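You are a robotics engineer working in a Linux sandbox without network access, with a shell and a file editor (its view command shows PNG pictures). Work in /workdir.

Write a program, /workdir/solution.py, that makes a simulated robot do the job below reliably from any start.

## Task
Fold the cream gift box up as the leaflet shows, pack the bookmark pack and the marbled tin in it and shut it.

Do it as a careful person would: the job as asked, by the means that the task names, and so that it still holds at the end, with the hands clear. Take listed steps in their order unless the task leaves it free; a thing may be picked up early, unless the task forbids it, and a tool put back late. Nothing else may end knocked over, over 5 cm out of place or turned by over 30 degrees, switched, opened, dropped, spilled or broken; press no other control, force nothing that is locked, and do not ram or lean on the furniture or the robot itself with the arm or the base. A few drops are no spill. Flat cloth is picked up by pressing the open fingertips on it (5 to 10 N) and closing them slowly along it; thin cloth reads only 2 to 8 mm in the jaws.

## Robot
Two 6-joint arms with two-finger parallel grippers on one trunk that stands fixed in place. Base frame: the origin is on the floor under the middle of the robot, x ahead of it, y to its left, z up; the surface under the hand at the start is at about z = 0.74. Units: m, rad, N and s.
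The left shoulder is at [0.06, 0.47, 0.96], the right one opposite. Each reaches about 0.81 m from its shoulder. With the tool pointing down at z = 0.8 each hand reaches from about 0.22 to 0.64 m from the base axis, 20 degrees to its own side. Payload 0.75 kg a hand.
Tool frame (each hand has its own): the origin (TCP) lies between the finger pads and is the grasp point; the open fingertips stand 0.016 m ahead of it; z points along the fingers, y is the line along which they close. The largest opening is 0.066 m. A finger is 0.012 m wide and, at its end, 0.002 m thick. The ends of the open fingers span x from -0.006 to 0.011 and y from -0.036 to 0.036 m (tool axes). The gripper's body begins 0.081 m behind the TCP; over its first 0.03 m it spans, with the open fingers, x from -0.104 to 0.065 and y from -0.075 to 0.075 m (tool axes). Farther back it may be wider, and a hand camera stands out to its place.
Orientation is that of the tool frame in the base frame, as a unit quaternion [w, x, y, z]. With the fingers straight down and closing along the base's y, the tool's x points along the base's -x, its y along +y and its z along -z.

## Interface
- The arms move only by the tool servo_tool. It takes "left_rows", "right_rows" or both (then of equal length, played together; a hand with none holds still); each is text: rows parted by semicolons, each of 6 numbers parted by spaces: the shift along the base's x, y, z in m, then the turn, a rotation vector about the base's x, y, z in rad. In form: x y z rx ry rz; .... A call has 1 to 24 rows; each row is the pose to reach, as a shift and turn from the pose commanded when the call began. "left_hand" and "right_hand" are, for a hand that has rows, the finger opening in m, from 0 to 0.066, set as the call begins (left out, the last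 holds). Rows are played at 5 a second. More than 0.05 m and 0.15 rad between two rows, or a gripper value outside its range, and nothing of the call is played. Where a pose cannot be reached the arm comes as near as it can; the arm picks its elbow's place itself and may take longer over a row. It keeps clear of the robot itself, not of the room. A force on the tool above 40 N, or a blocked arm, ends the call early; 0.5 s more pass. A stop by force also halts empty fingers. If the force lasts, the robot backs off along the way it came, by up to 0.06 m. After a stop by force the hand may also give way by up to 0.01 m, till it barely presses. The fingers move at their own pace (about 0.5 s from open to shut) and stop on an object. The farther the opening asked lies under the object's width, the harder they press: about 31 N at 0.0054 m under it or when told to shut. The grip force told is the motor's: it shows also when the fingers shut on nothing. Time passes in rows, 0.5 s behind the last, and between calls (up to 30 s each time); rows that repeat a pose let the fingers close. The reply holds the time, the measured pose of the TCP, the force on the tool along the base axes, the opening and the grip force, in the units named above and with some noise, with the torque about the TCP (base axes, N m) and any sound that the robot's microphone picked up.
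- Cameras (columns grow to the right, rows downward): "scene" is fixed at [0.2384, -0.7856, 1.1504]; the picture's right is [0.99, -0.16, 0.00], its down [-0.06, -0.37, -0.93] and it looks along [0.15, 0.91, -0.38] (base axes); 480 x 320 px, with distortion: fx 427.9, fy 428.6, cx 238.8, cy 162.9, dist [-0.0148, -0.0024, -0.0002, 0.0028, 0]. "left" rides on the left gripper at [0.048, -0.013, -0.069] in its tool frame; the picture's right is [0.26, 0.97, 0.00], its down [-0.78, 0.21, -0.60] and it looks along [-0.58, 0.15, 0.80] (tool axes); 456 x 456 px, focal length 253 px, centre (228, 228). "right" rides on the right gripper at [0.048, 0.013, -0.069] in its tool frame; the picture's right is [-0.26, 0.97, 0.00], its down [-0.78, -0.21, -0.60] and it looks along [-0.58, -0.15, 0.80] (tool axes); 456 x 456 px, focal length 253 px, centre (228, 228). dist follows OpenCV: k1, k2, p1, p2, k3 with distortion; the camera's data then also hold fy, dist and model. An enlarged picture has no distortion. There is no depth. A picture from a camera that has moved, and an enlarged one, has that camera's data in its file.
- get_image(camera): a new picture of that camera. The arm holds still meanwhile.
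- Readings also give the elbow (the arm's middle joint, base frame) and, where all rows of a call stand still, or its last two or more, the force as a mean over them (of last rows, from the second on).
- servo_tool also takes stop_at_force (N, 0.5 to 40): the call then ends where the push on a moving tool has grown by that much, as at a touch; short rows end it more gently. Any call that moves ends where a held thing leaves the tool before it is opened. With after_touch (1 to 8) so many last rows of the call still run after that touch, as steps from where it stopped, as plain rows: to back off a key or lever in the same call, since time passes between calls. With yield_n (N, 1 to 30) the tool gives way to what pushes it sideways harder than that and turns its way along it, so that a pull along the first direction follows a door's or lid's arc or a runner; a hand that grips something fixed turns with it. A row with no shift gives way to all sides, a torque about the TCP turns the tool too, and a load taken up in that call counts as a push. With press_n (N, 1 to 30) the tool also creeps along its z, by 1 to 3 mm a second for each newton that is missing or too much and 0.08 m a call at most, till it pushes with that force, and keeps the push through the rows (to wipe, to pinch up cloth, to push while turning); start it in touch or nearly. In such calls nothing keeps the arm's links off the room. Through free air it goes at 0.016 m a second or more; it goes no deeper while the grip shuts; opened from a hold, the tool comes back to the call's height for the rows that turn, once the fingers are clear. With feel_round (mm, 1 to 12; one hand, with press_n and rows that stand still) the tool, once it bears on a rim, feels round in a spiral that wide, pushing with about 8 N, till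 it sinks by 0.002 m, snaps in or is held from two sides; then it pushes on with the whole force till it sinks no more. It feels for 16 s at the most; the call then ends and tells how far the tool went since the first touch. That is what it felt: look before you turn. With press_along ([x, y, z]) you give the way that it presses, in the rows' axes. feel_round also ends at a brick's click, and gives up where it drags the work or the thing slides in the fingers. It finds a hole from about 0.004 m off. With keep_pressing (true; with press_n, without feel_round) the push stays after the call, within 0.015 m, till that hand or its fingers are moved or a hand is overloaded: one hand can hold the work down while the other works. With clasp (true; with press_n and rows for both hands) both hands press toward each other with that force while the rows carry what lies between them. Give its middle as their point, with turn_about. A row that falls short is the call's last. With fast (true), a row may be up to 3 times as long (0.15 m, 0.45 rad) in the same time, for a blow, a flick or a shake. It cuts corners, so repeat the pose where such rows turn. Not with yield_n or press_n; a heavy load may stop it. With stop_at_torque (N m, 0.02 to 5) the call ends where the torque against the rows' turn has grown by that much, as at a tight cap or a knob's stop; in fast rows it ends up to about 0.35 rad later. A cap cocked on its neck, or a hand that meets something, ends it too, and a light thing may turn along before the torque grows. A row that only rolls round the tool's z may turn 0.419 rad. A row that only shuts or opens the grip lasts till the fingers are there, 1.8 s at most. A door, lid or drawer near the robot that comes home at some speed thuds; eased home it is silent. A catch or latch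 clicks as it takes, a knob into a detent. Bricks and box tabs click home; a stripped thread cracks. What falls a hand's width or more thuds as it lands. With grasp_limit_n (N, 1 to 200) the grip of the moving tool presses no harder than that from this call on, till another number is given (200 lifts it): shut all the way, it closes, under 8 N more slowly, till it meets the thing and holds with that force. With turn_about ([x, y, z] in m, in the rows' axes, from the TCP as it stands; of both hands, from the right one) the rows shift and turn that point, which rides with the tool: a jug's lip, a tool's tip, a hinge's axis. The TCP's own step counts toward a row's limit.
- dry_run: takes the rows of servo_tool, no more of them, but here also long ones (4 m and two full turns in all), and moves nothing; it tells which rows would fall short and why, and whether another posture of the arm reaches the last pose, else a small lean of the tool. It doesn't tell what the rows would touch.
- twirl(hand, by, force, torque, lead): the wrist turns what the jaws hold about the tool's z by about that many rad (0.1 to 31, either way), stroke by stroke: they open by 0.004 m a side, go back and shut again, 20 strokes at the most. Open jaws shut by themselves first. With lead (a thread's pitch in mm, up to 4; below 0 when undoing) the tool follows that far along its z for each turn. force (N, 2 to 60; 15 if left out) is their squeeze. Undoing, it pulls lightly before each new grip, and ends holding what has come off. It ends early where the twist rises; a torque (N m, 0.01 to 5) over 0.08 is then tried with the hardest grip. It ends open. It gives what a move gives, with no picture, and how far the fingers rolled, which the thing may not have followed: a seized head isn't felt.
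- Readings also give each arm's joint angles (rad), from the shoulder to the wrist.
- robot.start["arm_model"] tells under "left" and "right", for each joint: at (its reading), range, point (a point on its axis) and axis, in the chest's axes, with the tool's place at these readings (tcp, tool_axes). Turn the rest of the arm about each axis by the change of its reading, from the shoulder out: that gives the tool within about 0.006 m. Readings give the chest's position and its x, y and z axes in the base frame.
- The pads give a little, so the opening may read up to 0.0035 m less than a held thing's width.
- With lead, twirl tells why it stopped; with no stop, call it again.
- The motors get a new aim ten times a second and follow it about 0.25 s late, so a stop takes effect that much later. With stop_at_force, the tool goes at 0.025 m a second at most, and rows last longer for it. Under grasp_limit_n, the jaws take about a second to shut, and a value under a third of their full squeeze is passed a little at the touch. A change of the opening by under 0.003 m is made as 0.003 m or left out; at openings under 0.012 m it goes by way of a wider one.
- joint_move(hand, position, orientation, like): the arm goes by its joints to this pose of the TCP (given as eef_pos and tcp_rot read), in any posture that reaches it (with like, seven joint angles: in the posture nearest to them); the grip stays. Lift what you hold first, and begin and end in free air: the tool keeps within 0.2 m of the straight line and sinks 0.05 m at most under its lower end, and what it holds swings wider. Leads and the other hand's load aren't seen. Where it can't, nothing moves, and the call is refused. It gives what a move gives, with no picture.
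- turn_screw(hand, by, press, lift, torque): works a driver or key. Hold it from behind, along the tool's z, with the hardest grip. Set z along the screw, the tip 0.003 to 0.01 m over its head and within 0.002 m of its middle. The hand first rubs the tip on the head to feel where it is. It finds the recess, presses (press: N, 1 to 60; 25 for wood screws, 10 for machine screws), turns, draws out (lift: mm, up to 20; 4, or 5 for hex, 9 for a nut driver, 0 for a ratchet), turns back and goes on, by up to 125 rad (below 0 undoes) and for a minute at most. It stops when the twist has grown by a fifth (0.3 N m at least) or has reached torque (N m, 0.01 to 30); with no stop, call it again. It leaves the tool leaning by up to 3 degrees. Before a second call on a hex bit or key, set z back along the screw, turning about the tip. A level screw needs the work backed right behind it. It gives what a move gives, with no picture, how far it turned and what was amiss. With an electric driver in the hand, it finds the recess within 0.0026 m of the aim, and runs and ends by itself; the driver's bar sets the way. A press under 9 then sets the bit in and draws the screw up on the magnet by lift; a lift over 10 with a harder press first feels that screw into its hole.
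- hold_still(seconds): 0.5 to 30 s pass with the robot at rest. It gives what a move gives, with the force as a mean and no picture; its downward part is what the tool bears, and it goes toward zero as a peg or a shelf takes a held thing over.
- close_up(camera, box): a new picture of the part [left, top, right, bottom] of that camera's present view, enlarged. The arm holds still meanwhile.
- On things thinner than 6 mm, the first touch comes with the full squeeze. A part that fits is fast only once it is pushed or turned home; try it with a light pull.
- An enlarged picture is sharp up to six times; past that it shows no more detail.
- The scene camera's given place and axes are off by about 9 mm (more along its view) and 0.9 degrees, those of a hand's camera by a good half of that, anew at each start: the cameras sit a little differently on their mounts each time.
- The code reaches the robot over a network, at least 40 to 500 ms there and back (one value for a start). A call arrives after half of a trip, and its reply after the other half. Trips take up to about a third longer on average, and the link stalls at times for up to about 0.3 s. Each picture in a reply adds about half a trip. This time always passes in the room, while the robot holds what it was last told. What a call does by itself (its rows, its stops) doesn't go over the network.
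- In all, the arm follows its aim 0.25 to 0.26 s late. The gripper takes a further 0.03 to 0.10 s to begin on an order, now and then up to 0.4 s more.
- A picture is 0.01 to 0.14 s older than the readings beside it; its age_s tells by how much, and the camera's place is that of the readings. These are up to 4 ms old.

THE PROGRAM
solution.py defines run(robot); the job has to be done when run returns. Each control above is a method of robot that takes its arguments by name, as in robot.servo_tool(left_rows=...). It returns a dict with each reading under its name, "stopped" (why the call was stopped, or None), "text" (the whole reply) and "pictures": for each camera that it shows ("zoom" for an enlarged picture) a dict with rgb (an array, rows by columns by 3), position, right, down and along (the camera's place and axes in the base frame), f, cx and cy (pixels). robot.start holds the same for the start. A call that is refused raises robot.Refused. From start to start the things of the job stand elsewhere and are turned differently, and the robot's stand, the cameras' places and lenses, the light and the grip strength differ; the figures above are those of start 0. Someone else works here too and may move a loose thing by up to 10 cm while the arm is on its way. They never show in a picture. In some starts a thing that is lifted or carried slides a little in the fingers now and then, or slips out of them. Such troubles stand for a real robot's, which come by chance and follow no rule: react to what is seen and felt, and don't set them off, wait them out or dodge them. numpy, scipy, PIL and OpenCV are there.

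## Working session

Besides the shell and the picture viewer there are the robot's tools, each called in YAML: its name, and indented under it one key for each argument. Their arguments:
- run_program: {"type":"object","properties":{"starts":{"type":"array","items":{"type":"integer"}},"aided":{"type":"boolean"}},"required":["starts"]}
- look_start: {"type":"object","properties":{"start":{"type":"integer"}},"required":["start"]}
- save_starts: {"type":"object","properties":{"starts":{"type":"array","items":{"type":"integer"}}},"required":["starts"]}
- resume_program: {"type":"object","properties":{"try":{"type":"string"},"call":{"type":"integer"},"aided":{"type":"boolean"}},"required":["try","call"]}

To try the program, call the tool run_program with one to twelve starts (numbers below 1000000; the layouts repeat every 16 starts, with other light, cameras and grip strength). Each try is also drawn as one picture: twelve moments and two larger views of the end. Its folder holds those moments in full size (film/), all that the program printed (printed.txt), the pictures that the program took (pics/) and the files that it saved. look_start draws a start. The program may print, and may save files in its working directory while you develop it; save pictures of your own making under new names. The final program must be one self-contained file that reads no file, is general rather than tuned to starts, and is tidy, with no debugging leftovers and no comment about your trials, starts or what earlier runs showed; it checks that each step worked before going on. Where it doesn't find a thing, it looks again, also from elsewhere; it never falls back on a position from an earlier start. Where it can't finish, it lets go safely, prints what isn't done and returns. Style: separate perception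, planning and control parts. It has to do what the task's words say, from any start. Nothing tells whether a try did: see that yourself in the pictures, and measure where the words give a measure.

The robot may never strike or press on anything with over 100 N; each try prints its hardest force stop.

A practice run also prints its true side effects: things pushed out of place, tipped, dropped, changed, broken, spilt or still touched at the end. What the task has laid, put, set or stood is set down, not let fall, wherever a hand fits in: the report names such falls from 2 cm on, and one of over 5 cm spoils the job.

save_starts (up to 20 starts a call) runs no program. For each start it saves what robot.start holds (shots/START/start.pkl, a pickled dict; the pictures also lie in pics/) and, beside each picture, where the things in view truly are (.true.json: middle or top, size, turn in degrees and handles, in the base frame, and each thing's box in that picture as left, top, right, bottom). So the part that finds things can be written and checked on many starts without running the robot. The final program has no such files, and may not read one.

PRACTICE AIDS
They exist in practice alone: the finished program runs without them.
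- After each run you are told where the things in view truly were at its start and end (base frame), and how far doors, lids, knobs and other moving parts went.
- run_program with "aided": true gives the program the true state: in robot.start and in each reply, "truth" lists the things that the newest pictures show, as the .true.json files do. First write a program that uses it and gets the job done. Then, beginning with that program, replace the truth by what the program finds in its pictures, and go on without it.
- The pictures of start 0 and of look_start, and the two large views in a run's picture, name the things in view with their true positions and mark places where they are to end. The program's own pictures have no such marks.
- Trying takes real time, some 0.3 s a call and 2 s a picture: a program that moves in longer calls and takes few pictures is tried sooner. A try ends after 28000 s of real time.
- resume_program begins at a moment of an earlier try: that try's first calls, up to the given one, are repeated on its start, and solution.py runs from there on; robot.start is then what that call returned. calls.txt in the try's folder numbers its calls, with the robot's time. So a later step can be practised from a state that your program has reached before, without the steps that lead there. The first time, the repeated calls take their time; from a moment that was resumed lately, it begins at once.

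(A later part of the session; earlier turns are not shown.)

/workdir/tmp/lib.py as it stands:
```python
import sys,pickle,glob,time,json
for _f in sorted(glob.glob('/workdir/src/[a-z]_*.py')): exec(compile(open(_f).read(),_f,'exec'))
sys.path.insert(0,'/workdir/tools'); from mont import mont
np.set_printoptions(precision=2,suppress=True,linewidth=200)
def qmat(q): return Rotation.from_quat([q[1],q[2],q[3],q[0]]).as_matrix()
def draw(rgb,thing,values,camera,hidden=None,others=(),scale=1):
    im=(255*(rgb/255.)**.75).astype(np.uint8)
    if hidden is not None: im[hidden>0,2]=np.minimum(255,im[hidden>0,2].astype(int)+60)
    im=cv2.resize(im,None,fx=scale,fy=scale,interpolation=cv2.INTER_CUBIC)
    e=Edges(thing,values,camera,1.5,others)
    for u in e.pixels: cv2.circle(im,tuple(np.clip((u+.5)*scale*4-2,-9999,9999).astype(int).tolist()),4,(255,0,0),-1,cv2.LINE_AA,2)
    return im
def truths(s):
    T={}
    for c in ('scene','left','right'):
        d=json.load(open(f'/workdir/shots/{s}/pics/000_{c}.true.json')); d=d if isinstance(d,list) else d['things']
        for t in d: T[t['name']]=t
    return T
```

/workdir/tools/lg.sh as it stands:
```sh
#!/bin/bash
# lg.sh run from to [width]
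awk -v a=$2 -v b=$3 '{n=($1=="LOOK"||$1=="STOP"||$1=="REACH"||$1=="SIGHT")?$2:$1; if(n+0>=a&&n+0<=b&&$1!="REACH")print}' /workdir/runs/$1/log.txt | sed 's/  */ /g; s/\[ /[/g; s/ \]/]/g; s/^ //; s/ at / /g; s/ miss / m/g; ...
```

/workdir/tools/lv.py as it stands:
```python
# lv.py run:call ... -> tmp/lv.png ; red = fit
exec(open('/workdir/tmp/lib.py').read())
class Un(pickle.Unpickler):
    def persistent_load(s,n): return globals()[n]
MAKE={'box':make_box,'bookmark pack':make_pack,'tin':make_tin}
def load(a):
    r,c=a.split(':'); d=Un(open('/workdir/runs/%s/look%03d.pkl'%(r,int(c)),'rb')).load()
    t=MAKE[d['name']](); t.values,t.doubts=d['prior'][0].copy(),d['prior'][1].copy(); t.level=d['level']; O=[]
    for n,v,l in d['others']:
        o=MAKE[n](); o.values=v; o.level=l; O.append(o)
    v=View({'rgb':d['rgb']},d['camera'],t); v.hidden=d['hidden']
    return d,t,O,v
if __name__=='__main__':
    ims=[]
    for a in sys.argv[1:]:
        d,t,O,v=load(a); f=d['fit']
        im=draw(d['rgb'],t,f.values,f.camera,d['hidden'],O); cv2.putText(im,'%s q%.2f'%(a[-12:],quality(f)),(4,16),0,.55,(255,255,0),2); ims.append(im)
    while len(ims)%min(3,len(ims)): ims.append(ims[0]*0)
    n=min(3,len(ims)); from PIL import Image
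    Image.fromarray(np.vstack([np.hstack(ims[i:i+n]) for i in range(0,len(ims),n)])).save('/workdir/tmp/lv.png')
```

View /workdir/runs/069_start42/film.png

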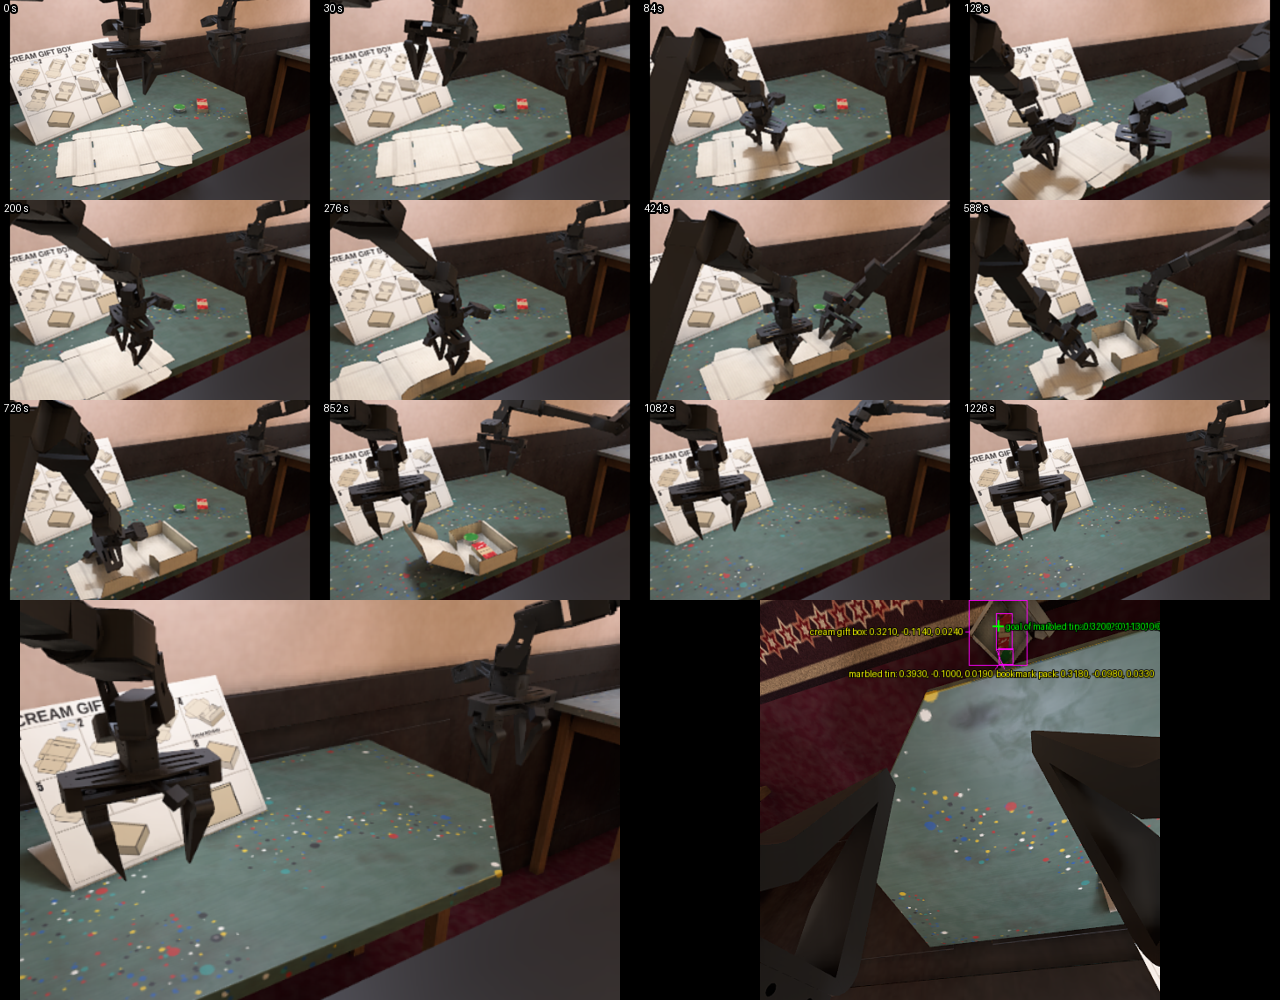

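```bash
cd /workdir && python3 tools/lv.py 069_start42:547 069_start42:584 069_start42:587 069_start42:590; sed -n '/^def turning_place/,/^SEARCH_PLACES/p' src/d_planning.py
```

```text
def turning_place(box, turn, ground, others):
    """Where the middle of the blank has room to turn between the two hands, and which way round."""
    middle = to_world(box.spot, BLANK_MIDDLE)[0, :2]

    def cost(option):
        place, way = option
        spots = route(box.spot + np.r_[place - middle, 0], np.zeros(2), way, BLANK_MIDDLE)[::2]
        return crowding(box, spots, ground, others) + .5 * np.linalg.norm(place - [380, 30]) + .3 * abs(way)

    return min(itertools.product(grid(range(340, 481, 20), range(-30, 171, 20)), (turn, turn - 360 * np.sign(turn))), key=cost)


def stroke_worth(hold, spots, ground):
    """How many of the spots a hand can follow as it presses on a thing, and how easily."""
    strains = strain(hold.hand, [pressing(hold)], spots, ground)
    tips = np.add(hold.point, np.outer([-.5, .5], hold.opening * hold.turn[:, 1]))
    strains += excess(10 - ground.support(to_world(spots, tips)).min(1))
    axes, origin = frame_of(spots)
    joints = joints_for(hold.hand, axes @ pressing(hold).tcp + origin, axes @ hold.turn)
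    strains[1:] += abs(np.diff(joints, axis=0)).max(1) > 1
    count = np.argmax(np.r_[strains, 1] > 0)
    return count, .5 * hold.turn[2, 2] ** 2 - joints[:max(count, 1), 1].max() - .1 * abs(joints[0, 5])


def one_handed_stroke(holds, spots, ground):
    """The hold that takes a thing farthest along the spots, and how far."""
    best = max(holds, key=lambda hold: stroke_worth(hold, spots, ground))
    return [best], stroke_worth(best, spots, ground)[0]


def two_handed_stroke(holds, spots, ground):
    """A hold for each hand, well apart so that they can turn the thing, and how far they take it."""
    rated = sorted(((stroke_worth(hold, spots, ground), hold) for hold in holds), key=lambda pair: pair[0])
    best_at = {(hold.hand, *hold.point[:2]): (worth, hold) for worth, hold in rated}
    options = [((0, 0), [])]
    for (left_worth, left), (right_worth, right) in itertools.product(best_at.values(), repeat=2):
        balls = [HAND_BALLS[:, :3] @ hold.turn.T + pressing(hold).tcp for hold in (left, right)]
        gaps = np.linalg.norm(balls[0][:, None] - balls[1], axis=2) - HAND_BALLS[:, 3] - HAND_BALLS[:, 3:]
        if (left.hand, right.hand) == HANDS and gaps.min() > 45:
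            apart = (to_world(spots, left.point) - to_world(spots, right.point))[:, 0]
            count = min(left_worth[0], right_worth[0], np.argmax(np.r_[apart[:, 1], 0] < 90))
            options.append(((count, left_worth[1] + right_worth[1] + np.linalg.norm(apart[0]) / 400), [left, right]))
    (count, _), pair = max(options, key=lambda option: option[0])
    return pair, count


def drag_holds(hands, points, opening, leans):
    return [Hold(hand, np.add(point, 3 * abs(sind(lean)) * UP), hand_turn(heading(way), lean * heading(way + 90)), opening)
            for hand, point, way, lean in itertools.product(hands, points, range(0, 360, 45), leans)]


def turning_holds(box):
    """The ways for two hands to press on the box, as far as it is folded."""
    if max(box.values[3:]) < 5:
        points = mirrored((60, -140), (115, -90), (115, 90), (60, 210)) + [(0, -30), (0, 140)]
        return drag_holds(HANDS, [(x, y, 3) for x, y in points], 16, (-35, -18, 0, 18))
    holds = [HOLD_FRONT_WALL] if box['front'] < 5 else [HOLD_BASE_FROM_FRONT]
    return holds + [Hold('left', (0, y, 3.5), hand_turn((1, 0), (0, lean)), 40)
                    for y in (150, 190) for lean in (0, 15) if box['back'] < 5]


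def shifting_holds(box):
    """The ways for one hand to press on the box: near its middle, else it would swing round."""
    if max(box.values[3:]) < 5:
        return drag_holds(HANDS, [(0, 50, 3)], 60, (-35, -18, 0, 18))
    return drag_holds(HANDS, [(0, 15, 3)], 44, (-12, 0, 12))


def box_stroke(box, goal, ground, others):
    """The holds and the spots for sliding the box toward `goal`. It turns under two hands only."""
    middle, end = (to_world(spot, BLANK_MIDDLE)[0, :2] for spot in (box.spot, goal))
    turn = wrapped(goal[2] - box.spot[2])
    if abs(turn) > SLIGHT_TURN:
        for place in (end, (end + middle) / 2, middle):
            spots = route(box.spot, place - middle, turn, BLANK_MIDDLE)
            holds, count = two_handed_stroke(turning_holds(box), spots, ground)
            if count == len(spots) and (abs(turn) < 20 or not crowding(box, spots[1:], ground, others)):
                return holds, spots[1:]
        place, turn = turning_place(box, turn, ground, others)
        if np.linalg.norm(place - middle) > 30:
            end = place
        else:
            spots = route(box.spot, place - middle, turn, BLANK_MIDDLE)
            holds, count = two_handed_stroke(turning_holds(box), spots, ground)
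            if count > 1:
                return holds, spots[1:count]
    spots = route(box.spot, end - middle, 0, BLANK_MIDDLE)
    holds, count = one_handed_stroke(shifting_holds(box), spots, ground)
    return holds, spots[1:count]


def item_stroke(item, goal, ground):
    spots = route(item.spot, goal[:2] - item.spot[:2], wrapped(goal[2] - item.spot[2]), np.zeros(3))
    holds, count = one_handed_stroke(drag_holds(['right'], [(0, 0, item.height + 1)], 24, (-20, 0, 20)), spots, ground)
    return holds, spots[1:count]


def is_in_the_way(item):
    """Whether an item lies where the blank or the hands need the room."""
    x, y, _ = to_world(item.spot, item.corners()).T
    return np.any((y > -188) & (y < 420) & (x < 600))


def is_in_box(item, box):
    return np.all(abs(to_local(box.spot, to_world(item.spot, [0, 0, 0])[0])[:2]) < [HALF_WIDTH, HALF_DEPTH])


def outline_in(box, item):
    return to_local(box.spot, to_world(item.spot, item.corners()))[:, :2]


def room_for(item, box, items):
    """The corners of the part of the box that an item may take. The first leaves room for the second."""
    first, second = items
    low, high = INSIDE.copy()
    if item is first:
        high[0] -= second.width + 5
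    else:
        low[0] = outline_in(box, first)[:, 0].max()
    return np.array([low, high])


def is_packed(item, box, items):
    low, high = room_for(item, box, items)
    outline = outline_in(box, item)
    return np.all(outline > low - 1) and np.all(outline < high + 1)


def parking_spot(item, ground, things):
    """A free spot for an item, to the right of the work and within easy reach."""
    spots = grid(range(300, 521, 15), range(-380, -244, 15), [0.])
    spots[:, 2] = item.spot[2] if item.is_round else min((-90, 90, -270, 270), key=lambda yaw: abs(yaw - item.spot[2]))
    paths = np.linspace(item.spot, spots, 12)
    room = np.minimum(ground.support(spots) - item.length / 2 - 10, ground.clearance(spots) - 100)
    for other in things:
        outline = to_world(other.spot, other.corners())[:, :2]
        gaps = np.linalg.norm(paths[..., None, :2] - outline, axis=3).min(2) - item.length / 2
        room = np.minimum(room, np.minimum(gaps[-1] - 45, gaps[3:].min(0)))
    return spots[np.argmin(10 * excess(-room) + np.linalg.norm(spots[:, :2] - [400, -290], axis=1))]


def packing_moves(item, box, place, ground, things):
    """The aim at which the right hand takes an item, in the item's frame; the one at which it sets
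    it down at `place`, in the box's frame; and the item's yaw there. None if it cannot be taken."""
    outlines = np.vstack([thing.edge_points() for thing in things])
    options = []
    for way, closing, lean in itertools.product(range(0, 360, 20 if item.is_round else 180), (90, 270), range(-25, 26, 5)):
        grip = lambda point, angle: aim(point, hand_turn(heading(angle), lean * heading(angle + 90)))
        height = 4 + 5 * abs(sind(lean))
        take, put = grip((0, 0, height + item.level), way), grip((*place, height + CARD), closing)
        fingers = to_world(item.spot, np.outer([-38, 38], [*heading(way), 0]))
        tightness = excess(12 - np.linalg.norm(outlines[:, None, :2] - fingers[:, :2], axis=2).min())
        cost = tightness + strain('right', [take], item.spot, ground, 4)[0] + strain('right', [put], box.spot, ground, 4)[0]
        rolls = [joints_for('right', goal.tcp, goal.turn)[5] for goal in (take.at(item.spot), put.at(box.spot))]
        options.append((cost + .05 * abs(lean) + .3 * abs(rolls[0] - rolls[1]), cost, take, put, closing - way))
    _, cost, take, put, yaw = min(options, key=lambda option: option[0])
    return (take, put, yaw) if cost < 6 else None


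SEARCH_PLACES = ((300, 220), (520, 220), (420, 380), (420, 20))
```

View /workdir/tmp/lv.png

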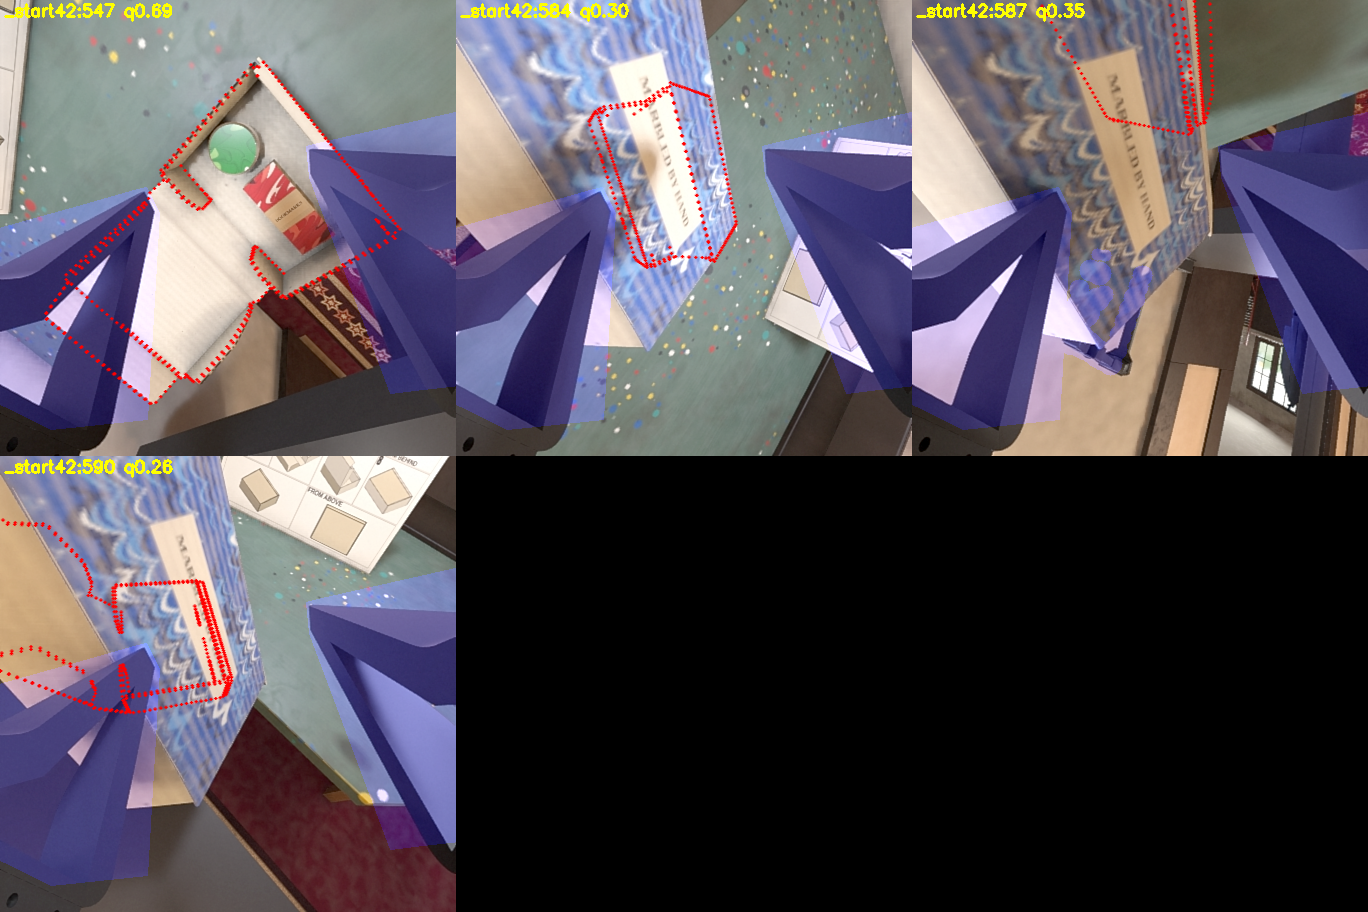

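```bash
cd /workdir && grep -n "^INSIDE" src/*.py; F='s/ (ns|fs|nfe|nbe|ffe|fbe|fr|ri|in)=[0-9\/~-]+//g'; for r in 32:509:514 34:656:661 47:555:566 37:569:574 41:465:470; do IFS=: read a b c <<< "$r"; echo $a; tools/lg.sh 069_start$a $b $c 300 | sed -E "$F" | sed -E 's/ (w[0-9.]+|g[0-9]+|n[0-9]+|t[0-9]+)//g'; done
```

```text
src/b_shapes.py:10:INSIDE = np.array([(-85., -53.), (85., 60.)])  # what the wings and the flap leave free
32
509 R [-1.1 -67.5 117.7] m[-1.1 -0.9 -0.] F[-6. -6. 2.] | ba=90 li=59 fl=52 nw=91 fw=96
510 R [-0.2 -55.3 91.9] m[-0.2 -1.1 -1.8] F[-6. -9. 4.] | ba=88 li=63 fl=79 nw=91 fw=96
511 L [0.6 44.6 58.3] m[0.6 1.6 -1.] F[-3. 5. 4.] R [-0.5 -47.2 81.] m[-0.5 0.6 1.5] F[-4. -10. 4.] | ba=84 li=70 fl=96 nw=91 fw=96
512 L [1.7 43.6 50.] m[1.7 1. 2.5] F[-5. 5. 8.] R [-0.7 -48.2 62.7] m[-0.7 2.8 1.1] F[1. -2. 4.] | ba=85 li=76 fl=103 nw=91 fw=96
513 L [2.2 43.9 42.3] m[2.2 1.4 0.8] F[-3. 3. 7.] R [-0.2 -52.3 52.7] m[-0.2 1.1 -0.1] F[1. -2. 3.] | ba=86 li=83 fl=93 nw=91 fw=95
514 R [1.6 -108. 79.2] m[1.6 2. -0.8] F[5. 7. -7.] | ba=86 li=84 fl=92 nw=91 fw=95
34
656 R [1.1 -64.5 119.] m[1.1 2.1 1.1] F[-5. -6. 2.] | ba=90 li=58 fl=45 nw=90 fw=98
657 R [1.8 -53.5 93.5] m[1.8 0.7 -0.2] F[-5. -10. 5.] | ba=85 li=66 fl=78 nw=90 fw=98
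658 L [2.1 44.5 59.2] m[2.1 1.5 -0.1] F[-1. 4. 6.] R [-0.5 -46.5 81.1] m[-0.5 1.3 1.6] F[-5. -10. 4.] | ba=85 li=68 fl=100 nw=90 fw=98
659 L [3.9 43.5 50.2] m[3.9 0.8 2.8] F[1. 3. 10.] R [-2. -49.9 61.4] m[-2. 1.1 -0.2] F[2. -2. 4.] | ba=86 li=75 fl=102 nw=90 fw=98
660 L [3.9 43.6 43.4] m[3.9 1.1 1.9] F[0. 2. 8.] R [-2.2 -52.5 53.1] m[-2.2 0.9 0.2] F[2. -2. 3.] | ba=86 li=82 fl=97 fw=98
661 R [0.8 -108.3 79.1] m[0.8 1.7 -0.9] F[7. 6. -5.] | ba=86 li=84 fl=92 nw=90 fw=97
47
555 R [-0.5 -65.3 117.6] m[-0.5 1.4 0.] F[-6. -7. 2.] | ba=90 li=57 fl=54 nw=89 fw=96
556 R [1. -54.6 93.9] m[1. -0.4 0.2] F[-6. -8. 4.] | ba=88 li=62 fl=80 nw=89 fw=96
557 L [-0.3 43.7 57.1] m[-0.3 0.7 -2.2] F[-4. 7. 6.] R [0.5 -45.8 80.5] m[0.5 1.9 1.] F[-6. -10. 5.] | ba=86 li=67 fl=104 nw=89 fw=96
558 L [1. 42.8 48.9] m[1. 0.1 1.4] F[-3. 5. 9.] R [-2.1 -49.3 61.9] m[-2.1 1.7 0.3] F[1. -1. 4.] | ba=87 li=73 fl=106 nw=89 fw=96
559 L [1.3 42.6 42.1] m[1.3 0.2 0.6] F[-4. 7. 9.] R [-1.7 -52.2 53.2] m[-1.7 1.1 0.4] F[2. -1. 4.] | ba=86 li=80 fl=100 nw=89 fw=96
560 R [1.6 -110.3 76.9] m[1.6 -0.3 -3.1] F[7. 6. -6.] | ba=86 li=80 fl=92 nw=89 fw=96
561 L [2.9 38.3 41.1] m[2.9 -3.8 8.2] F[-4. 6. 19.] | ba=87 li=80 fl=94 nw=89 fw=96
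562 L [2.8 42.4 62.7] m[2.8 -0.6 1.] F[-4. 3. 4.] | ba=86 li=80 fl=92 nw=89 fw=96
563 R [0.4 -64.7 117.9] m[0.4 1.9 0.3] F[-6. -7. 2.] | ba=86 li=80 fl=92 nw=89 fw=96
564 R [-1.6 -51.7 93.5] m[-1.6 2.6 -0.2] F[-6. -7. 1.] | ba=86 li=80 fl=92 nw=89 fw=96
565 L [1.3 42. 57.8] m[1.3 -1. -1.5] F[-1. 1. 4.] R [-4.8 -38.7 82.1] m[-4.8 6. 3.5] F[-5. -7. 4.] | ba=86 li=80 fl=92 nw=89 fw=96
566 L [1.1 42.9 46.9] m[1.1 0.2 -0.5] F[0. 1. 4.] R [-2.5 -43.5 65.1] m[-2.5 5. 3.7] F[1. 2. 6.] | ba=87 li=86 fl=91 nw=89 fw=92
37
569 R [-5. -66.3 116.] m[-5. 0.2 -2.] F[-6. -6. 2.] | ba=90 li=58 fl=56 nw=89 fw=93
570 R [-3.4 -53.5 90.5] m[-3.4 0.8 -3.1] F[-7. -10. 4.] | ba=89 li=61 fl=87 nw=89 fw=93
571 L [1.5 43.2 59.] m[1.5 0.2 -0.3] F[-9. 8. 6.] R [0.9 -46.2 80.6] m[0.9 1.5 1.1] F[-4. -8. 5.] | ba=88 li=63 fl=107 nw=89 fw=93
572 L [2.4 42.4 50.7] m[2.4 -0.3 3.3] F[-6. 7. 9.] R [-1.4 -49.9 63.9] m[-1.4 1.1 2.3] F[2. -0. 4.] | ba=89 li=69 fl=109 nw=89 fw=93
573 L [3.6 41.9 44.8] m[3.6 -0.6 3.3] F[-2. 4. 10.] R [-1.2 -51.7 53.4] m[-1.2 1.6 0.6] F[2. 1. 4.] | ba=90 li=73 fl=109 nw=89 fw=93
574 R [-0.7 -109.1 81.7] m[-0.7 0.9 1.7] F[6. 7. -5.] | ba=88 li=78 fl=96 nw=89 fw=93
41
465 R [-2.6 -67. 115.4] m[-2.6 -0.4 -2.6] F[-5. -6. 1.] | ba=90 li=57 fl=50 nw=90 fw=93
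466 R [-0.6 -56. 91.9] m[-0.6 -1.7 -1.8] F[-5. -8. 5.] | ba=86 li=65 fl=76 nw=90 fw=93
467 L [2.3 43.7 58.7] m[2.3 0.7 -0.6] F[-1. 4. 6.] R [-1.6 -47. 79.2] m[-1.6 0.8 -0.3] F[-5. -10. 3.] | ba=84 li=67 fl=102 nw=90 fw=93
468 L [4. 42.3 51.9] m[4. -0.4 4.5] F[-2. 4. 8.] R [-1.2 -47. 63.3] m[-1.2 4. 1.8] F[1. -1. 2.] | ba=86 li=71 fl=111 nw=90 fw=93
469 L [3.8 42.9 44.9] m[3.8 0.4 3.3] F[2. 1. 8.] R [-0.5 -52. 54.5] m[-0.5 1.3 1.6] F[2. -0. 3.] | ba=86 li=78 fl=102 nw=90 fw=93
470 R [1.5 -108.1 79.7] m[1.5 1.9 -0.3] F[6. 7. -6.] | ba=86 li=80 fl=92 nw=90 fw=92
```

```bash
cd /workdir && tools/lg.sh 069_start32 48 80 260 | sed -E 's/ (g[0-9]+|t[0-9]+)//g' | cut -c1-250
```

```text
48 R n5 [66.8 368.5 224.2] m[-0.3 -1.7 2.2] w66.0 F[-9. -4. 0.] | 
49 R n3 [68.6 368.5 200.2] m[1.4 -1.7 0.2] w66.0 F[-0. -0. 5.] | 
50 L n7 [-114.7 -88.3 96.6] m[0.3 1.7 1.6] w66.0 F[7. -6. 1.] | 
51 L n3 [-116. -88.2 74.7] m[-1. 1.8 1.7] w66.0 F[-2. 1. 3.] | 
LOOK 52 l box ok=1 q=0.93 n=160 tries=1 cpu0.2 spot [368.1 104.2 -175.5] d[1.4 -0.2 -0.2] bias [-0.7 0.3 0.4] err [-1.9 -1.3 0.3]
53 R n7 [121.2 86. 99.7] m[6.2 -4. 3.8] w66.0 F[9. 16. -0.] | 
54 R n3 [117.8 86.2 78.6] m[2.8 -3.8 4.7] w66.0 F[-1. -3. 4.] | 
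55 L n5 [-116.4 -88.9 4.] m[-1.4 1.1 1.] w15.9 F[-1. 1. 6.] R n5 [117. 89.1 6.] m[2. -0.9 2.1] w15.6 F[-2. -3. 3.] | 
56 L n24 [114.4 -81.1 2.5] m[-9.6 -12.2 -0.5] w16.1 F[-2. -7. 12.] R n24 [-26.2 172.2 3.6] m[13.9 -0.5 -0.4] w15.9 F[12. 9. 10.] | 
57 L n1 [115.1 -80.2 2.4] m[-9. -11.4 -0.6] w16.1 F[-0. -7. 13.] R n1 [-30.9 170.4 3.7] m[9.2 -2.3 -0.2] w15.5 F[11. 7. 10.] | left OOR: row 1 (row 1: the arm would meet the robot's body; short by 0.01 m and 0.052 rad)
58 L n2 [116.7 -78.3 2.4] m[-7.4 -9.4 -0.6] w15.9 F[-2. -3. 10.] R n2 [-40.1 166.8 3.1] m[0. -5.8 -0.8] w15.7 F[18. 6. 22.] | left OOR: row 1 (row 1: the arm would meet the robot's body; short by 0.03 m and 0.035 rad)
59 L n1 [117.2 -78.2 2.6] m[-6.9 -9.3 -0.4] w15.9 F[-0. -1. 2.] R n1 [-41.2 166.2 3.6] m[-1.1 -6.5 -0.4] w15.9 F[-1. -3. 4.] | left OOR: row 1 (row 1: the arm would meet the robot's body; short by 0.028 m and 0.035 rad)
STOP 59 row 1 (right hand): 40 N (the readings are from after the stop); 
60 L n1 [117.5 -79.1 3.1] m[0.3 -0.9 -1.5] w15.9 F[-3. 6. -6.] | 
61 L n6 [117.4 -77.4 50.] m[0.4 0.9 0.4] w65.8 F[0. 1. -6.] | 
62 L n2 [116.1 -78. 61.9] m[-0.9 0.3 0.3] w65.8 F[-0. 1. -6.] | 
63 R n1 [-40.7 166.7 3.9] m[0.5 0.5 -1.6] w15.7 F[-11. -13. -5.] | 
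64 R n5 [-30.8 158.4 42.9] m[1.5 2.8 -5.5] w65.7 F[-1. -0. -6.] | 
65 R n2 [-30.3 158.1 55.] m[2.1 2.5 -5.4] w65.7 F[-3. -1. -6.] | 
66 L n5 [25.5 -169.4 221.9] m[0.4 -1.2 -0.1] w65.8 F[0. 0. -4.] | 
67 L n3 [25.3 -169.7 197.8] m[0.2 -1.5 -2.2] w65.8 F[-1. 0. 3.] | 
68 R n8 [65.7 369.9 219.8] m[-1.5 -0.2 -2.2] w65.7 F[-7. -5. 2.] | 
69 R n3 [67.3 370.4 195.6] m[0.2 0.2 -4.4] w65.7 F[0. -1. 4.] | 
70 L n5 [-115.2 -92.6 97.9] m[-0.2 -2.6 2.9] w65.8 F[8. -5. 1.] | 
71 L n3 [-117.4 -92. 75.6] m[-2.4 -2. 2.6] w65.8 F[-0. 1. 4.] | 
LOOK 72 l box ok=0 q=0.01 n=68 tries=1 cpu0.2 spot [367. 104.2 -175.3] d[-1.1 -0.1 0.2] bias [-0.7 0.3 0.4] err [29.2 38.2 -79.4]
73 L n7 [-93. -75.6 208.2] m[-4.7 -1.3 1.7] w65.8 F[-3. 3. -4.] | 
74 L n3 [-91.6 -76.8 185.9] m[-3.3 -2.5 1.3] w65.8 F[-2. -0. 3.] | 
LOOK 75 l box ok=0 q=0.14 n=178 tries=2 cpu1.1 spot [303. 38.4 -183.] d[-65.2 -65.9 -7.5] bias [-0.7 0.3 0.4] err [-34.8 -27.6 -87.]
76 L n6 [-10.4 -198. 215.7] m[-2.2 0.4 2.9] w65.8 F[-7. 1. -1.] | 
77 L n3 [-10.2 -200. 189.9] m[-2. -1.6 -1.] w65.8 F[-1. 2. 3.] | 
LOOK 78 l box ok=1 q=0.93 n=262 tries=3 cpu2.1 spot [335.7 65.2 -95.7] d[-32.5 -39. 79.8] bias [0. 0.2 -1.1] err [-2.1 -0.8 0.3]
79 L n11 [-202.8 -24.5 222.4] m[0.4 1.6 0.4] w65.8 F[-3. -5. -3.] | 
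80 L n3 [-203.3 -23.5 200.5] m[-0.1 2.6 0.5] w65.8 F[0. 1. 4.] | 
```

```bash
cd /workdir && grep -h "out of reach" runs/069_start32/log.txt runs/069_start42/log.txt | sed 's/.*| //' | cut -c1-500 | head -4; tools/lg.sh 069_start42 326 340 260 | sed -E 's/ (g[0-9]+|t[0-9]+)//g' | cut -c1-230; grep -n "out of reach" runs/065_start16/log.txt | cut -c1-20 | head
```

```text
 left hand out of reach, approached as far as the arm can: row 1 (row 1: the arm would meet the robot's body; short by 0.01 m and 0.052 rad)
 left hand out of reach, approached as far as the arm can: row 1 (row 1: the arm would meet the robot's body; short by 0.03 m and 0.035 rad)
 left hand out of reach, approached as far as the arm can: row 1 (row 1: the arm would meet the robot's body; short by 0.028 m and 0.035 rad)
ri=7 ba=3 li=3 nfe=82 nbe=90 fs=80 ffe=130 fbe=88 right hand out of reach, approached as far as the arm can: row 19 (row 19: joint 2 at its end (1 is at the shoulder); short by 0.006 m and 0.105 rad)
326 R n4 [-63.8 -95.1 93.8] m[-0.3 -0.6 -3.2] w40.1 F[7. 11. -4.] | ri=7 ns=84 nfe=82 nbe=91 fbe=88
327 R n3 [-63.6 -95.3 73.3] m[-0.2 -0.9 -1.7] w40.1 F[0. 2. 3.] | ri=7 ns=84 nfe=82 nbe=91 fbe=88
LOOK 328 r box ok=1 q=0.72 n=70 tries=1 cpu1.1 spot [416. -1.2 -1.] d[0.1 -0.3 0.2] bias [-0. 0. 0.1] err [-6.8 -0.7 -0.1] ri=8/7~2 ns=84/84~1 nfe=83/82~1 nbe=90/91~2 fbe=87/88~2
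329 R n11 [92.6 -106.6 97.8] m[-0.6 -1.5 0.8] w40.1 F[-8. -6. 2.] | ri=7 ns=84 nbe=91 fs=81 ffe=-3 fbe=88
330 R n3 [94.3 -106.3 76.] m[1. -1.1 1.] w40.1 F[1. 0. 2.] | ri=7 nbe=91 fs=81 ffe=-3 fbe=88
LOOK 331 r box ok=1 q=0.84 n=156 tries=1 cpu0.3 spot [417.5 -0.4 -0.8] d[1.5 0.8 0.3] bias [-0.7 -0.5 -1.2] err [-5.4 0.2 0.1] ri=8/7~2 nbe=90/91~2 fs=82/81~1 ffe=-2/-3~0 fbe=87/88~2
332 R n3 [99.7 -105.4 29.4] m[0.4 -0.2 -0.6] w30.0 F[-8. -4. 2.] | ri=7 nbe=91 fs=81 ffe=-3 fbe=88
333 R n3 [94. -103.8 27.5] m[-1.3 1.4 -2.5] w4.3 F[14. 8. -5.] | ri=7 nbe=91 fs=87 ffe=-2 fbe=88
334 R n19 [61.1 -30.2 46.3] m[-2.3 1.8 16.3] w5.0 F[-7. -6. 6.] | ri=7 ba=3 li=3 nfe=82 nbe=90 fs=80 ffe=130 fbe=88 right OOR: row 19 (row 19: joint 2 its end (1 is the shoulder); short by 0.006 m and 0.105 rad)
335 R n13 [61.9 -34.6 16.7] m[-10.5 -8.8 -13.3] w3.8 F[3. 5. 2.] | ri=7 nfe=82 nbe=90 fs=86 ffe=136 fbe=88 right OOR: row 1 (row 1: joint 2 its end (1 is the shoulder); short by 0.01 m and 0.052 rad)
336 R n13 [64.2 -34.4 16.] m[-8.2 -8.6 -14.] w4.3 F[-5. -3. 3.] | ri=7 nfe=82 nbe=90 fs=82 ffe=138 fbe=88 right OOR: row 2 (row 2: joint 2 its end (1 is the shoulder); short by 0.007 m and 0.087 rad)
337 R n12 [71.3 -29.1 17.6] m[-1.1 -3.4 -12.4] w7.2 F[-9. -8. 8.] | ri=7 nfe=82 nbe=90 fs=76 ffe=143 fbe=88
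338 R n10 [71.2 -29.2 17.6] m[21.6 37.7 -12.4] w7.2 F[-16. -13. 4.] | ri=7 nfe=82 nbe=90 fs=76 ffe=143 fbe=88 right OOR: row 1 (row 1: joint 2 its end (1 is the shoulder); short by 0.003 m and 0.035 rad)
339 R n9 [59.5 -46. 20.9] m[9.8 20.9 -9.1] w5.0 F[11. 10. -1.] | ri=7 nfe=82 nbe=90 fs=76 ffe=124 fbe=88
STOP 339 row 4 (right hand): the held thing left the tool; 
340 R n6 [48.2 -67. 27.4] m[-1.5 -0.1 -2.6] w3.8 F[12. 12. -5.] | ri=7 nfe=82 nbe=90 fs=80 ffe=87 fbe=87
57:  57 t96 L n1 at 
59:  58 t97 L n2 at 
61:  59 t97 L n2 at 
```

```bash
cd /workdir && tools/lg.sh 069_start34 300 338 300 | sed -E 's/ (g[0-9]+|t[0-9]+)//g' | cut -c1-260
```

```text
300 L n12 [-1.5 105.4 39.4] m[-1.5 -0.6 0.4] w59.9 F[-4. 3. 4.] | ri=8 ns=80 nfe=-9 nbe=90 fs=84 fbe=88
301 L n3 [-2.7 105.9 15.7] m[-2.7 -0.1 -1.3] w59.9 F[-5. 5. 5.] | ri=8 ns=80 nfe=-9 nbe=90 fbe=88
302 L n4 [0. 105.2 6.3] m[0. -0.8 1.3] w60.7 F[-2. 4. 22.] | ri=8 ns=80 nfe=-9 nbe=90 fbe=88
303 R n3 [-105.9 -105.9 29.4] m[-1.4 -1.2 -0.6] w30.4 F[1. 1. 4.] | ri=8 ns=80 nfe=-9 nbe=90 fbe=88
304 R n3 [-99. -107.1 29.9] m[1.1 -2.3 -0.1] w4.7 F[-5. -10. 2.] | ri=8 ns=81 nfe=-5 nbe=90 fbe=88
305 R n19 [-82.1 -104.8 30.7] m[-18.7 -72.8 0.7] w3.2 F[-2. -3. 0.] | ri=8 ns=88 nfe=11 nbe=90 fbe=88
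STOP 305 row 3 (right hand): the held thing left the tool; 
306 L n17 [0.1 105.2 6.2] m[0.1 -0.8 1.2] w60.5 F[-4. 3. 20.] R n17 [-65.4 -31. 29.7] m[-2. 1. -0.3] w3.8 F[-5. -10. 2.] | ri=8 ns=87 nfe=141 nbe=90 fbe=88
307 R n12 [-73.1 -25. 28.5] m[-0.6 0.7 -1.5] w3.6 F[-3. -8. 3.] | ri=8 ns=88 nfe=155 nbe=90 fbe=88
308 R n9 [-52.2 -67.1 26.7] m[-2.5 -0.3 -3.3] w3.2 F[8. 12. -5.] | ri=8 ns=86 nfe=84 nbe=90 fbe=88
309 R n4 [-52.3 -67.3 73.5] m[-0.3 -0.4 -1.5] w25.2 F[0. 1. -6.] | ri=8 ns=85 nfe=84 nbe=90 fbe=88
310 R n4 [-63.6 -94.1 93.8] m[-0.3 0.2 -3.2] w40.1 F[8. 11. -3.] | ri=8 ns=85 nfe=84 nbe=90 fbe=88
311 R n3 [-64.8 -95.6 72.5] m[-1.5 -1.3 -2.5] w40.1 F[1. 1. 4.] | ri=8 ns=85 nfe=84 nbe=90 fbe=88
LOOK 312 r box ok=1 q=0.62 n=74 tries=1 cpu1.1 spot [395.5 12.4 2.1] d[0.9 -0.2 0.5] bias [-0.1 0. 0.5] err [-3. -2.3 0.2] ri=7/8~2 ns=81/85~3 nfe=85/84~1 nbe=90/90~2 fbe=88/88~2
313 R n11 [97.6 -106.3 98.1] m[1.4 -1.4 1.1] w40.1 F[-12. -8. 0.] | ri=8 ns=85 nbe=90 fs=84 ffe=-6 fbe=88
314 R n3 [97.5 -106.1 77.4] m[1.2 -1.2 2.4] w40.1 F[1. 1. 4.] | ri=8 nbe=90 fs=84 ffe=-6 fbe=88
LOOK 315 r box ok=1 q=0.76 n=172 tries=1 cpu0.3 spot [396.4 12.3 2.1] d[0.9 -0.1 -0.1] bias [-0.5 -0.1 -0.] err [-2.1 -2.2 -0.1] ri=7/8~2 nbe=90/90~2 fs=86/84~1 ffe=-6/-6~0 fbe=87/88~2
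316 R n3 [99.9 -104.6 30.7] m[-0.5 0.3 0.7] w30.2 F[2. 1. 3.] | ri=8 nbe=90 fs=84 ffe=-6 fbe=88
317 R n3 [96.9 -104.7 29.3] m[-0.4 0.3 -0.7] w4.1 F[14. 9. 1.] | ri=8 nbe=90 fs=83 ffe=-4 fbe=88
318 R n24 [61.7 -34.7 36.2] m[-1.7 -2.7 6.2] w4.5 F[-3. -4. 3.] | ri=8 nfe=84 nbe=90 fs=78 ffe=127 fbe=88
319 R n2 [64.8 -26.2 51.7] m[1.4 5.7 21.7] w4.7 F[-11. -11. -2.] | ri=8 li=7 nfe=84 nbe=90 fs=77 ffe=134 fbe=88
STOP 319 row 2 (right hand): 40 N (the readings are from after the stop); 
320 L n1 [-1. 105.2 7.3] m[-0.2 0.9 -1.7] w59.9 F[-0. 1. -6.] | ri=8 li=3 nfe=84 nbe=90 fs=78 ffe=134 fbe=88
321 L n6 [-3.1 126.9 32.4] m[-2.5 -6.6 -10.9] w66.1 F[-5. 4. 3.] | ri=8 ns=85 nfe=84 nbe=90 fs=78 ffe=113 fbe=88
STOP 321 row 6 (right hand): the held thing left the tool; 
322 L n1 [-2.2 132.3 38.7] m[-1.6 -1.2 -4.5] w66.1 F[6. -4. -7.] | ri=8 ns=85 nfe=84 nbe=90 fs=78 ffe=115 fbe=88
323 L n2 [-1.2 132.5 69.8] m[-0.7 -0.9 -3.9] w66.1 F[3. -1. -6.] | ri=8 ns=85 nfe=84 nbe=90 fs=78 ffe=115 fbe=88
324 R n1 [62.8 -27. 43.9] m[-3.4 -1.9 -13.5] w3.8 F[14. 13. -3.] | ri=8 ns=85 nfe=84 nbe=90 fs=81 ffe=114 fbe=88
325 R n6 [63.3 -35.4 81.1] m[-6.3 -3.7 -20.6] w65.5 F[-2. -2. -5.] | ri=8 ns=85 nfe=84 nbe=90 fs=81 ffe=75 fbe=88
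326 R n2 [67.7 -33.2 121.3] m[-1.9 -1.5 7.5] w65.5 F[4. 3. -1.] | ri=8 ns=85 nfe=84 nbe=90 fs=81 ffe=75 fbe=88
327 L n10 [-57.8 258.4 218.1] m[-0.7 -1.5 -3.9] w66.1 F[0. -1. -5.] | ri=8 ns=85 nfe=84 nbe=90 fs=81 ffe=75 fbe=88
328 L n3 [-56.8 258.4 196.2] m[0.4 -1.5 -3.8] w66.1 F[1. -0. 4.] | ri=8 ns=85 nfe=84 nbe=90 fs=81 ffe=75 fbe=88
329 R n7 [-75.2 -279.6 221.1] m[1.3 0.1 -0.9] w65.5 F[6. 4. 1.] | ri=8 ns=85 nfe=84 nbe=90 ffe=75 fbe=88
330 R n3 [-78.7 -282.3 194.4] m[-2.2 -2.5 -5.6] w65.5 F[2. 1. 3.] | ri=8 ns=85 nfe=84 nbe=90 ffe=75 fbe=88
331 R n5 [-54.4 -64.9 96.6] m[-4.8 1.8 -0.4] w39.4 F[-7. -9. -0.] | ri=8 ns=85 nfe=84 nbe=90 fs=81 ffe=75 fbe=88
332 R n3 [-51.1 -66.1 74.9] m[-1.4 0.6 -0.1] w39.4 F[1. 1. 3.] | ri=8 ns=85 nfe=84 nbe=90 fs=81 ffe=75 fbe=88
LOOK 333 r box ok=0 q=0.19 n=135 tries=1 cpu1.1 spot [387.3 15.8 0.8] d[-9.1 3.5 -1.3] bias [-0.5 -0.1 -0.] err [-37.2 -32.2 19.8] ri=7/8~2 ns=81/85~3 nfe=85/84~2 nbe=90/90~2 fs=86/81~3 ffe=96/75~3 fbe=87/88~2
334 R n4 [-26.9 -58.9 204.6] m[1.5 -0.1 -1.9] w65.5 F[0. 0. -5.] | ri=8 ns=85 nfe=84 nbe=90 fs=81 ffe=75 fbe=88
335 R n3 [-27.7 -57.6 185.3] m[0.7 1.1 0.7] w65.5 F[1. 1. 3.] | ri=8 ns=85 nfe=84 nbe=90 fs=81 ffe=75 fbe=88
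LOOK 336 r box ok=1 q=0.82 n=161 tries=2 cpu2.8 spot [423.4 44.9 -19.4] d[27. 32.6 -21.4] bias [0. -0. -0.7] err [-1.2 -3.1 -0.3] ri=8/8~2 ns=86/85~1 nfe=85/84~1 nbe=90/90~2 fs=83/81~2 ffe=76/75~1 fbe=87/88~1
337 R n5 [13.9 -322.9 225.8] m[-2.3 5.2 3.8] w65.5 F[5. 8. 1.] | ri=8 ns=85 nfe=84 nbe=90 ffe=75 fbe=88
338 R n3 [15.6 -326.1 200.] m[-0.7 2. -0.] w65.5 F[0. 2. 5.] | ri=8 ns=85 nfe=84 nbe=90 ffe=75 fbe=88
```

```bash
cd /workdir && for r in runs/065_start* runs/069_start*; do echo $r $(grep "LOOK" $r/log.txt | awk '/ffe=-?[0-9]\//{l=$0} END{}' ) ; tools/lg.sh $(basename $r) 0 999 400 | grep -E " R n.*ffe=1[2-6][0-9]" | grep -v LOOK | head -2 | sed -E 's/ (g[0-9]+|t[0-9]+)//g; s/ (ns|nfe|nbe|fbe|fr|ri|in)=[0-9\/~-]+//g' | cut -c1-150; tools/lg.sh $(basename $r) 0 999 400 | grep -B4 -E " R n.*ffe=1[2-6][0-9]" | grep LOOK | head -1 | cut -c1-75; done; grep -n "HAND_BALLS" -A6 src/a_geometry.py | head -30
```

```text
runs/065_start16
461 L n16 [2.7 109.2 6.1] m[4.8 -0.7 1.1] w60.1 F[-0. 3. 17.] R n16 [65.5 -31. 30.7] m[2.1 0.9 0.7] w4.2 F[-16. -14. 2.] | fs=81 ffe=136
462 R n13 [69.8 -26.1 24.] m[-2.6 -0.3 -6.] w4.6 F[18. 14. 0.] | fs=83 ffe=147
runs/065_start18
303 L n17 [1.6 107.9 6.3] m[3. 0.7 1.3] w59.6 F[-2. 3. 18.] R n17 [64.2 -31. 29.9] m[0.8 1. -0.1] w3.7 F[-16. -15. 3.] | fs=85 ffe=138
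304 R n13 [71.2 -26.2 27.6] m[-1.2 -0.5 -2.4] w4.1 F[12. 12. -5.] | fs=84 ffe=148
runs/065_start22
280 R n18 [63.9 -30.7 32.2] m[0.5 1.2 2.2] w4.5 F[-14. -14. 3.] | fs=80 ffe=135
281 R n13 [70.9 -24.6 26.] m[-1.6 1.2 -4.] w4.7 F[15. 17. 0.] | fs=82 ffe=149
LOOK 277 r box ok=1 q=0.80 n=152 tries=1 cpu0.3 spot [391.3 13.2 -1.5] d[1.
runs/065_start26
323 R n24 [60.9 -34.8 34.4] m[-2.5 -2.9 4.4] w4.2 F[-13. -15. 2.] | fs=82 ffe=130
324 R n2 [65.5 -30.5 34.5] m[2.1 1.5 4.5] w4.3 F[-13. -13. 1.] | fs=80 ffe=137
LOOK 320 r box ok=1 q=0.73 n=173 tries=1 cpu0.3 spot [415.2 2.8 -4.4] d[2. 
runs/065_start28
257 R n18 [63.4 -29.7 30.7] m[-0. 2.3 0.7] w4.2 F[-16. -14. 2.] | fs=80 ffe=135
258 R n13 [68.4 -23.9 25.7] m[-4. 1.9 -4.3] w4.2 F[15. 18. -5.] | fs=85 ffe=148
runs/065_start31
249 R n24 [58.6 -32.2 33.] m[-4.8 -0.2 3.] w4.9 F[2. 3. 3.] | fs=84 ffe=130
250 R n2 [63.7 -27.8 31.4] m[0.3 4.2 1.4] w4.9 F[4. 4. 2.] | fs=82 ffe=137
LOOK 246 r box ok=1 q=0.79 n=172 tries=1 cpu0.2 spot [390.5 20.5 -3.3] d[2.
runs/069_start32
281 R n19 [62.8 -29.9 32.8] m[-0.6 2. 2.8] w5.3 F[-12. -12. 1.] | fs=80 ffe=131
282 R n13 [67.6 -22.5 26.8] m[-4.9 3.3 -3.2] w4.6 F[13. 18. -4.] | fs=86 ffe=145
LOOK 278 r box ok=1 q=0.71 n=185 tries=1 cpu0.3 spot [390.9 17.6 -5.] d[1.5
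runs/069_start34
318 R n24 [61.7 -34.7 36.2] m[-1.7 -2.7 6.2] w4.5 F[-3. -4. 3.] | fs=78 ffe=127
319 R n2 [64.8 -26.2 51.7] m[1.4 5.7 21.7] w4.7 F[-11. -11. -2.] | li=7 fs=77 ffe=134
LOOK 315 r box ok=1 q=0.76 n=172 tries=1 cpu0.3 spot [396.4 12.3 2.1] d[0.9
runs/069_start37
301 R n24 [60.6 -32.1 31.3] m[-2.8 -0.2 1.3] w3.5 F[-13. -18. 3.] | fs=85 ffe=134
302 R n1 [64.4 -30.1 32.3] m[1. 1.9 2.3] w3.8 F[-1. -0. 2.] | fs=82 ffe=138
LOOK 298 r box ok=1 q=0.74 n=157 tries=1 cpu0.2 spot [392.6 17.6 -5.1] d[1.
runs/069_start41
252 R n20 [63.2 -29.2 32.3] m[-0.2 2.8 2.3] w5.3 F[-12. -14. 3.] | fs=82 ffe=130
253 R n13 [68.2 -21.4 30.7] m[-4.2 4.4 0.7] w3.7 F[-12. -13. -0.] | fs=87 ffe=148
LOOK 249 r box ok=1 q=0.79 n=162 tries=1 cpu0.4 spot [391.9 21.8 -4.1] d[1.
runs/069_start42
334 R n19 [61.1 -30.2 46.3] m[-2.3 1.8 16.3] w5.0 F[-7. -6. 6.] | ba=3 li=3 fs=80 ffe=130 right OOR: row 19 (row 19: joint 2 its end (1 is the shoulde
335 R n13 [61.9 -34.6 16.7] m[-10.5 -8.8 -13.3] w3.8 F[3. 5. 2.] | fs=86 ffe=136 right OOR: row 1 (row 1: joint 2 its end (1 is the shoulder); short b
LOOK 331 r box ok=1 q=0.84 n=156 tries=1 cpu0.3 spot [417.5 -0.4 -0.8] d[1.
runs/069_start47
261 R n24 [59.2 -31.2 32.1] m[-4.2 0.8 2.1] w5.3 F[-6. -6. 1.] | fs=78 ffe=128
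262 R n1 [61.2 -27.8 31.9] m[-2.2 4.2 1.9] w5.2 F[-13. -13. 1.] | fs=78 ffe=133
42:HAND_BALLS = np.array([(2, 25, 0, 16), (2, -25, 0, 16), (0, 30, -45, 30), (0, -30, -45, 30),
43-                       (0, 62, -100, 27), (0, -62, -100, 27), (-80, 0, -105, 26),
44-                       (45, 0, -90, 24), (0, 0, -140, 45), (0, 0, -200, 45)], float)
45-
46-
47-def sind(angle):
48-    return np.sin(angle * DEG)
```

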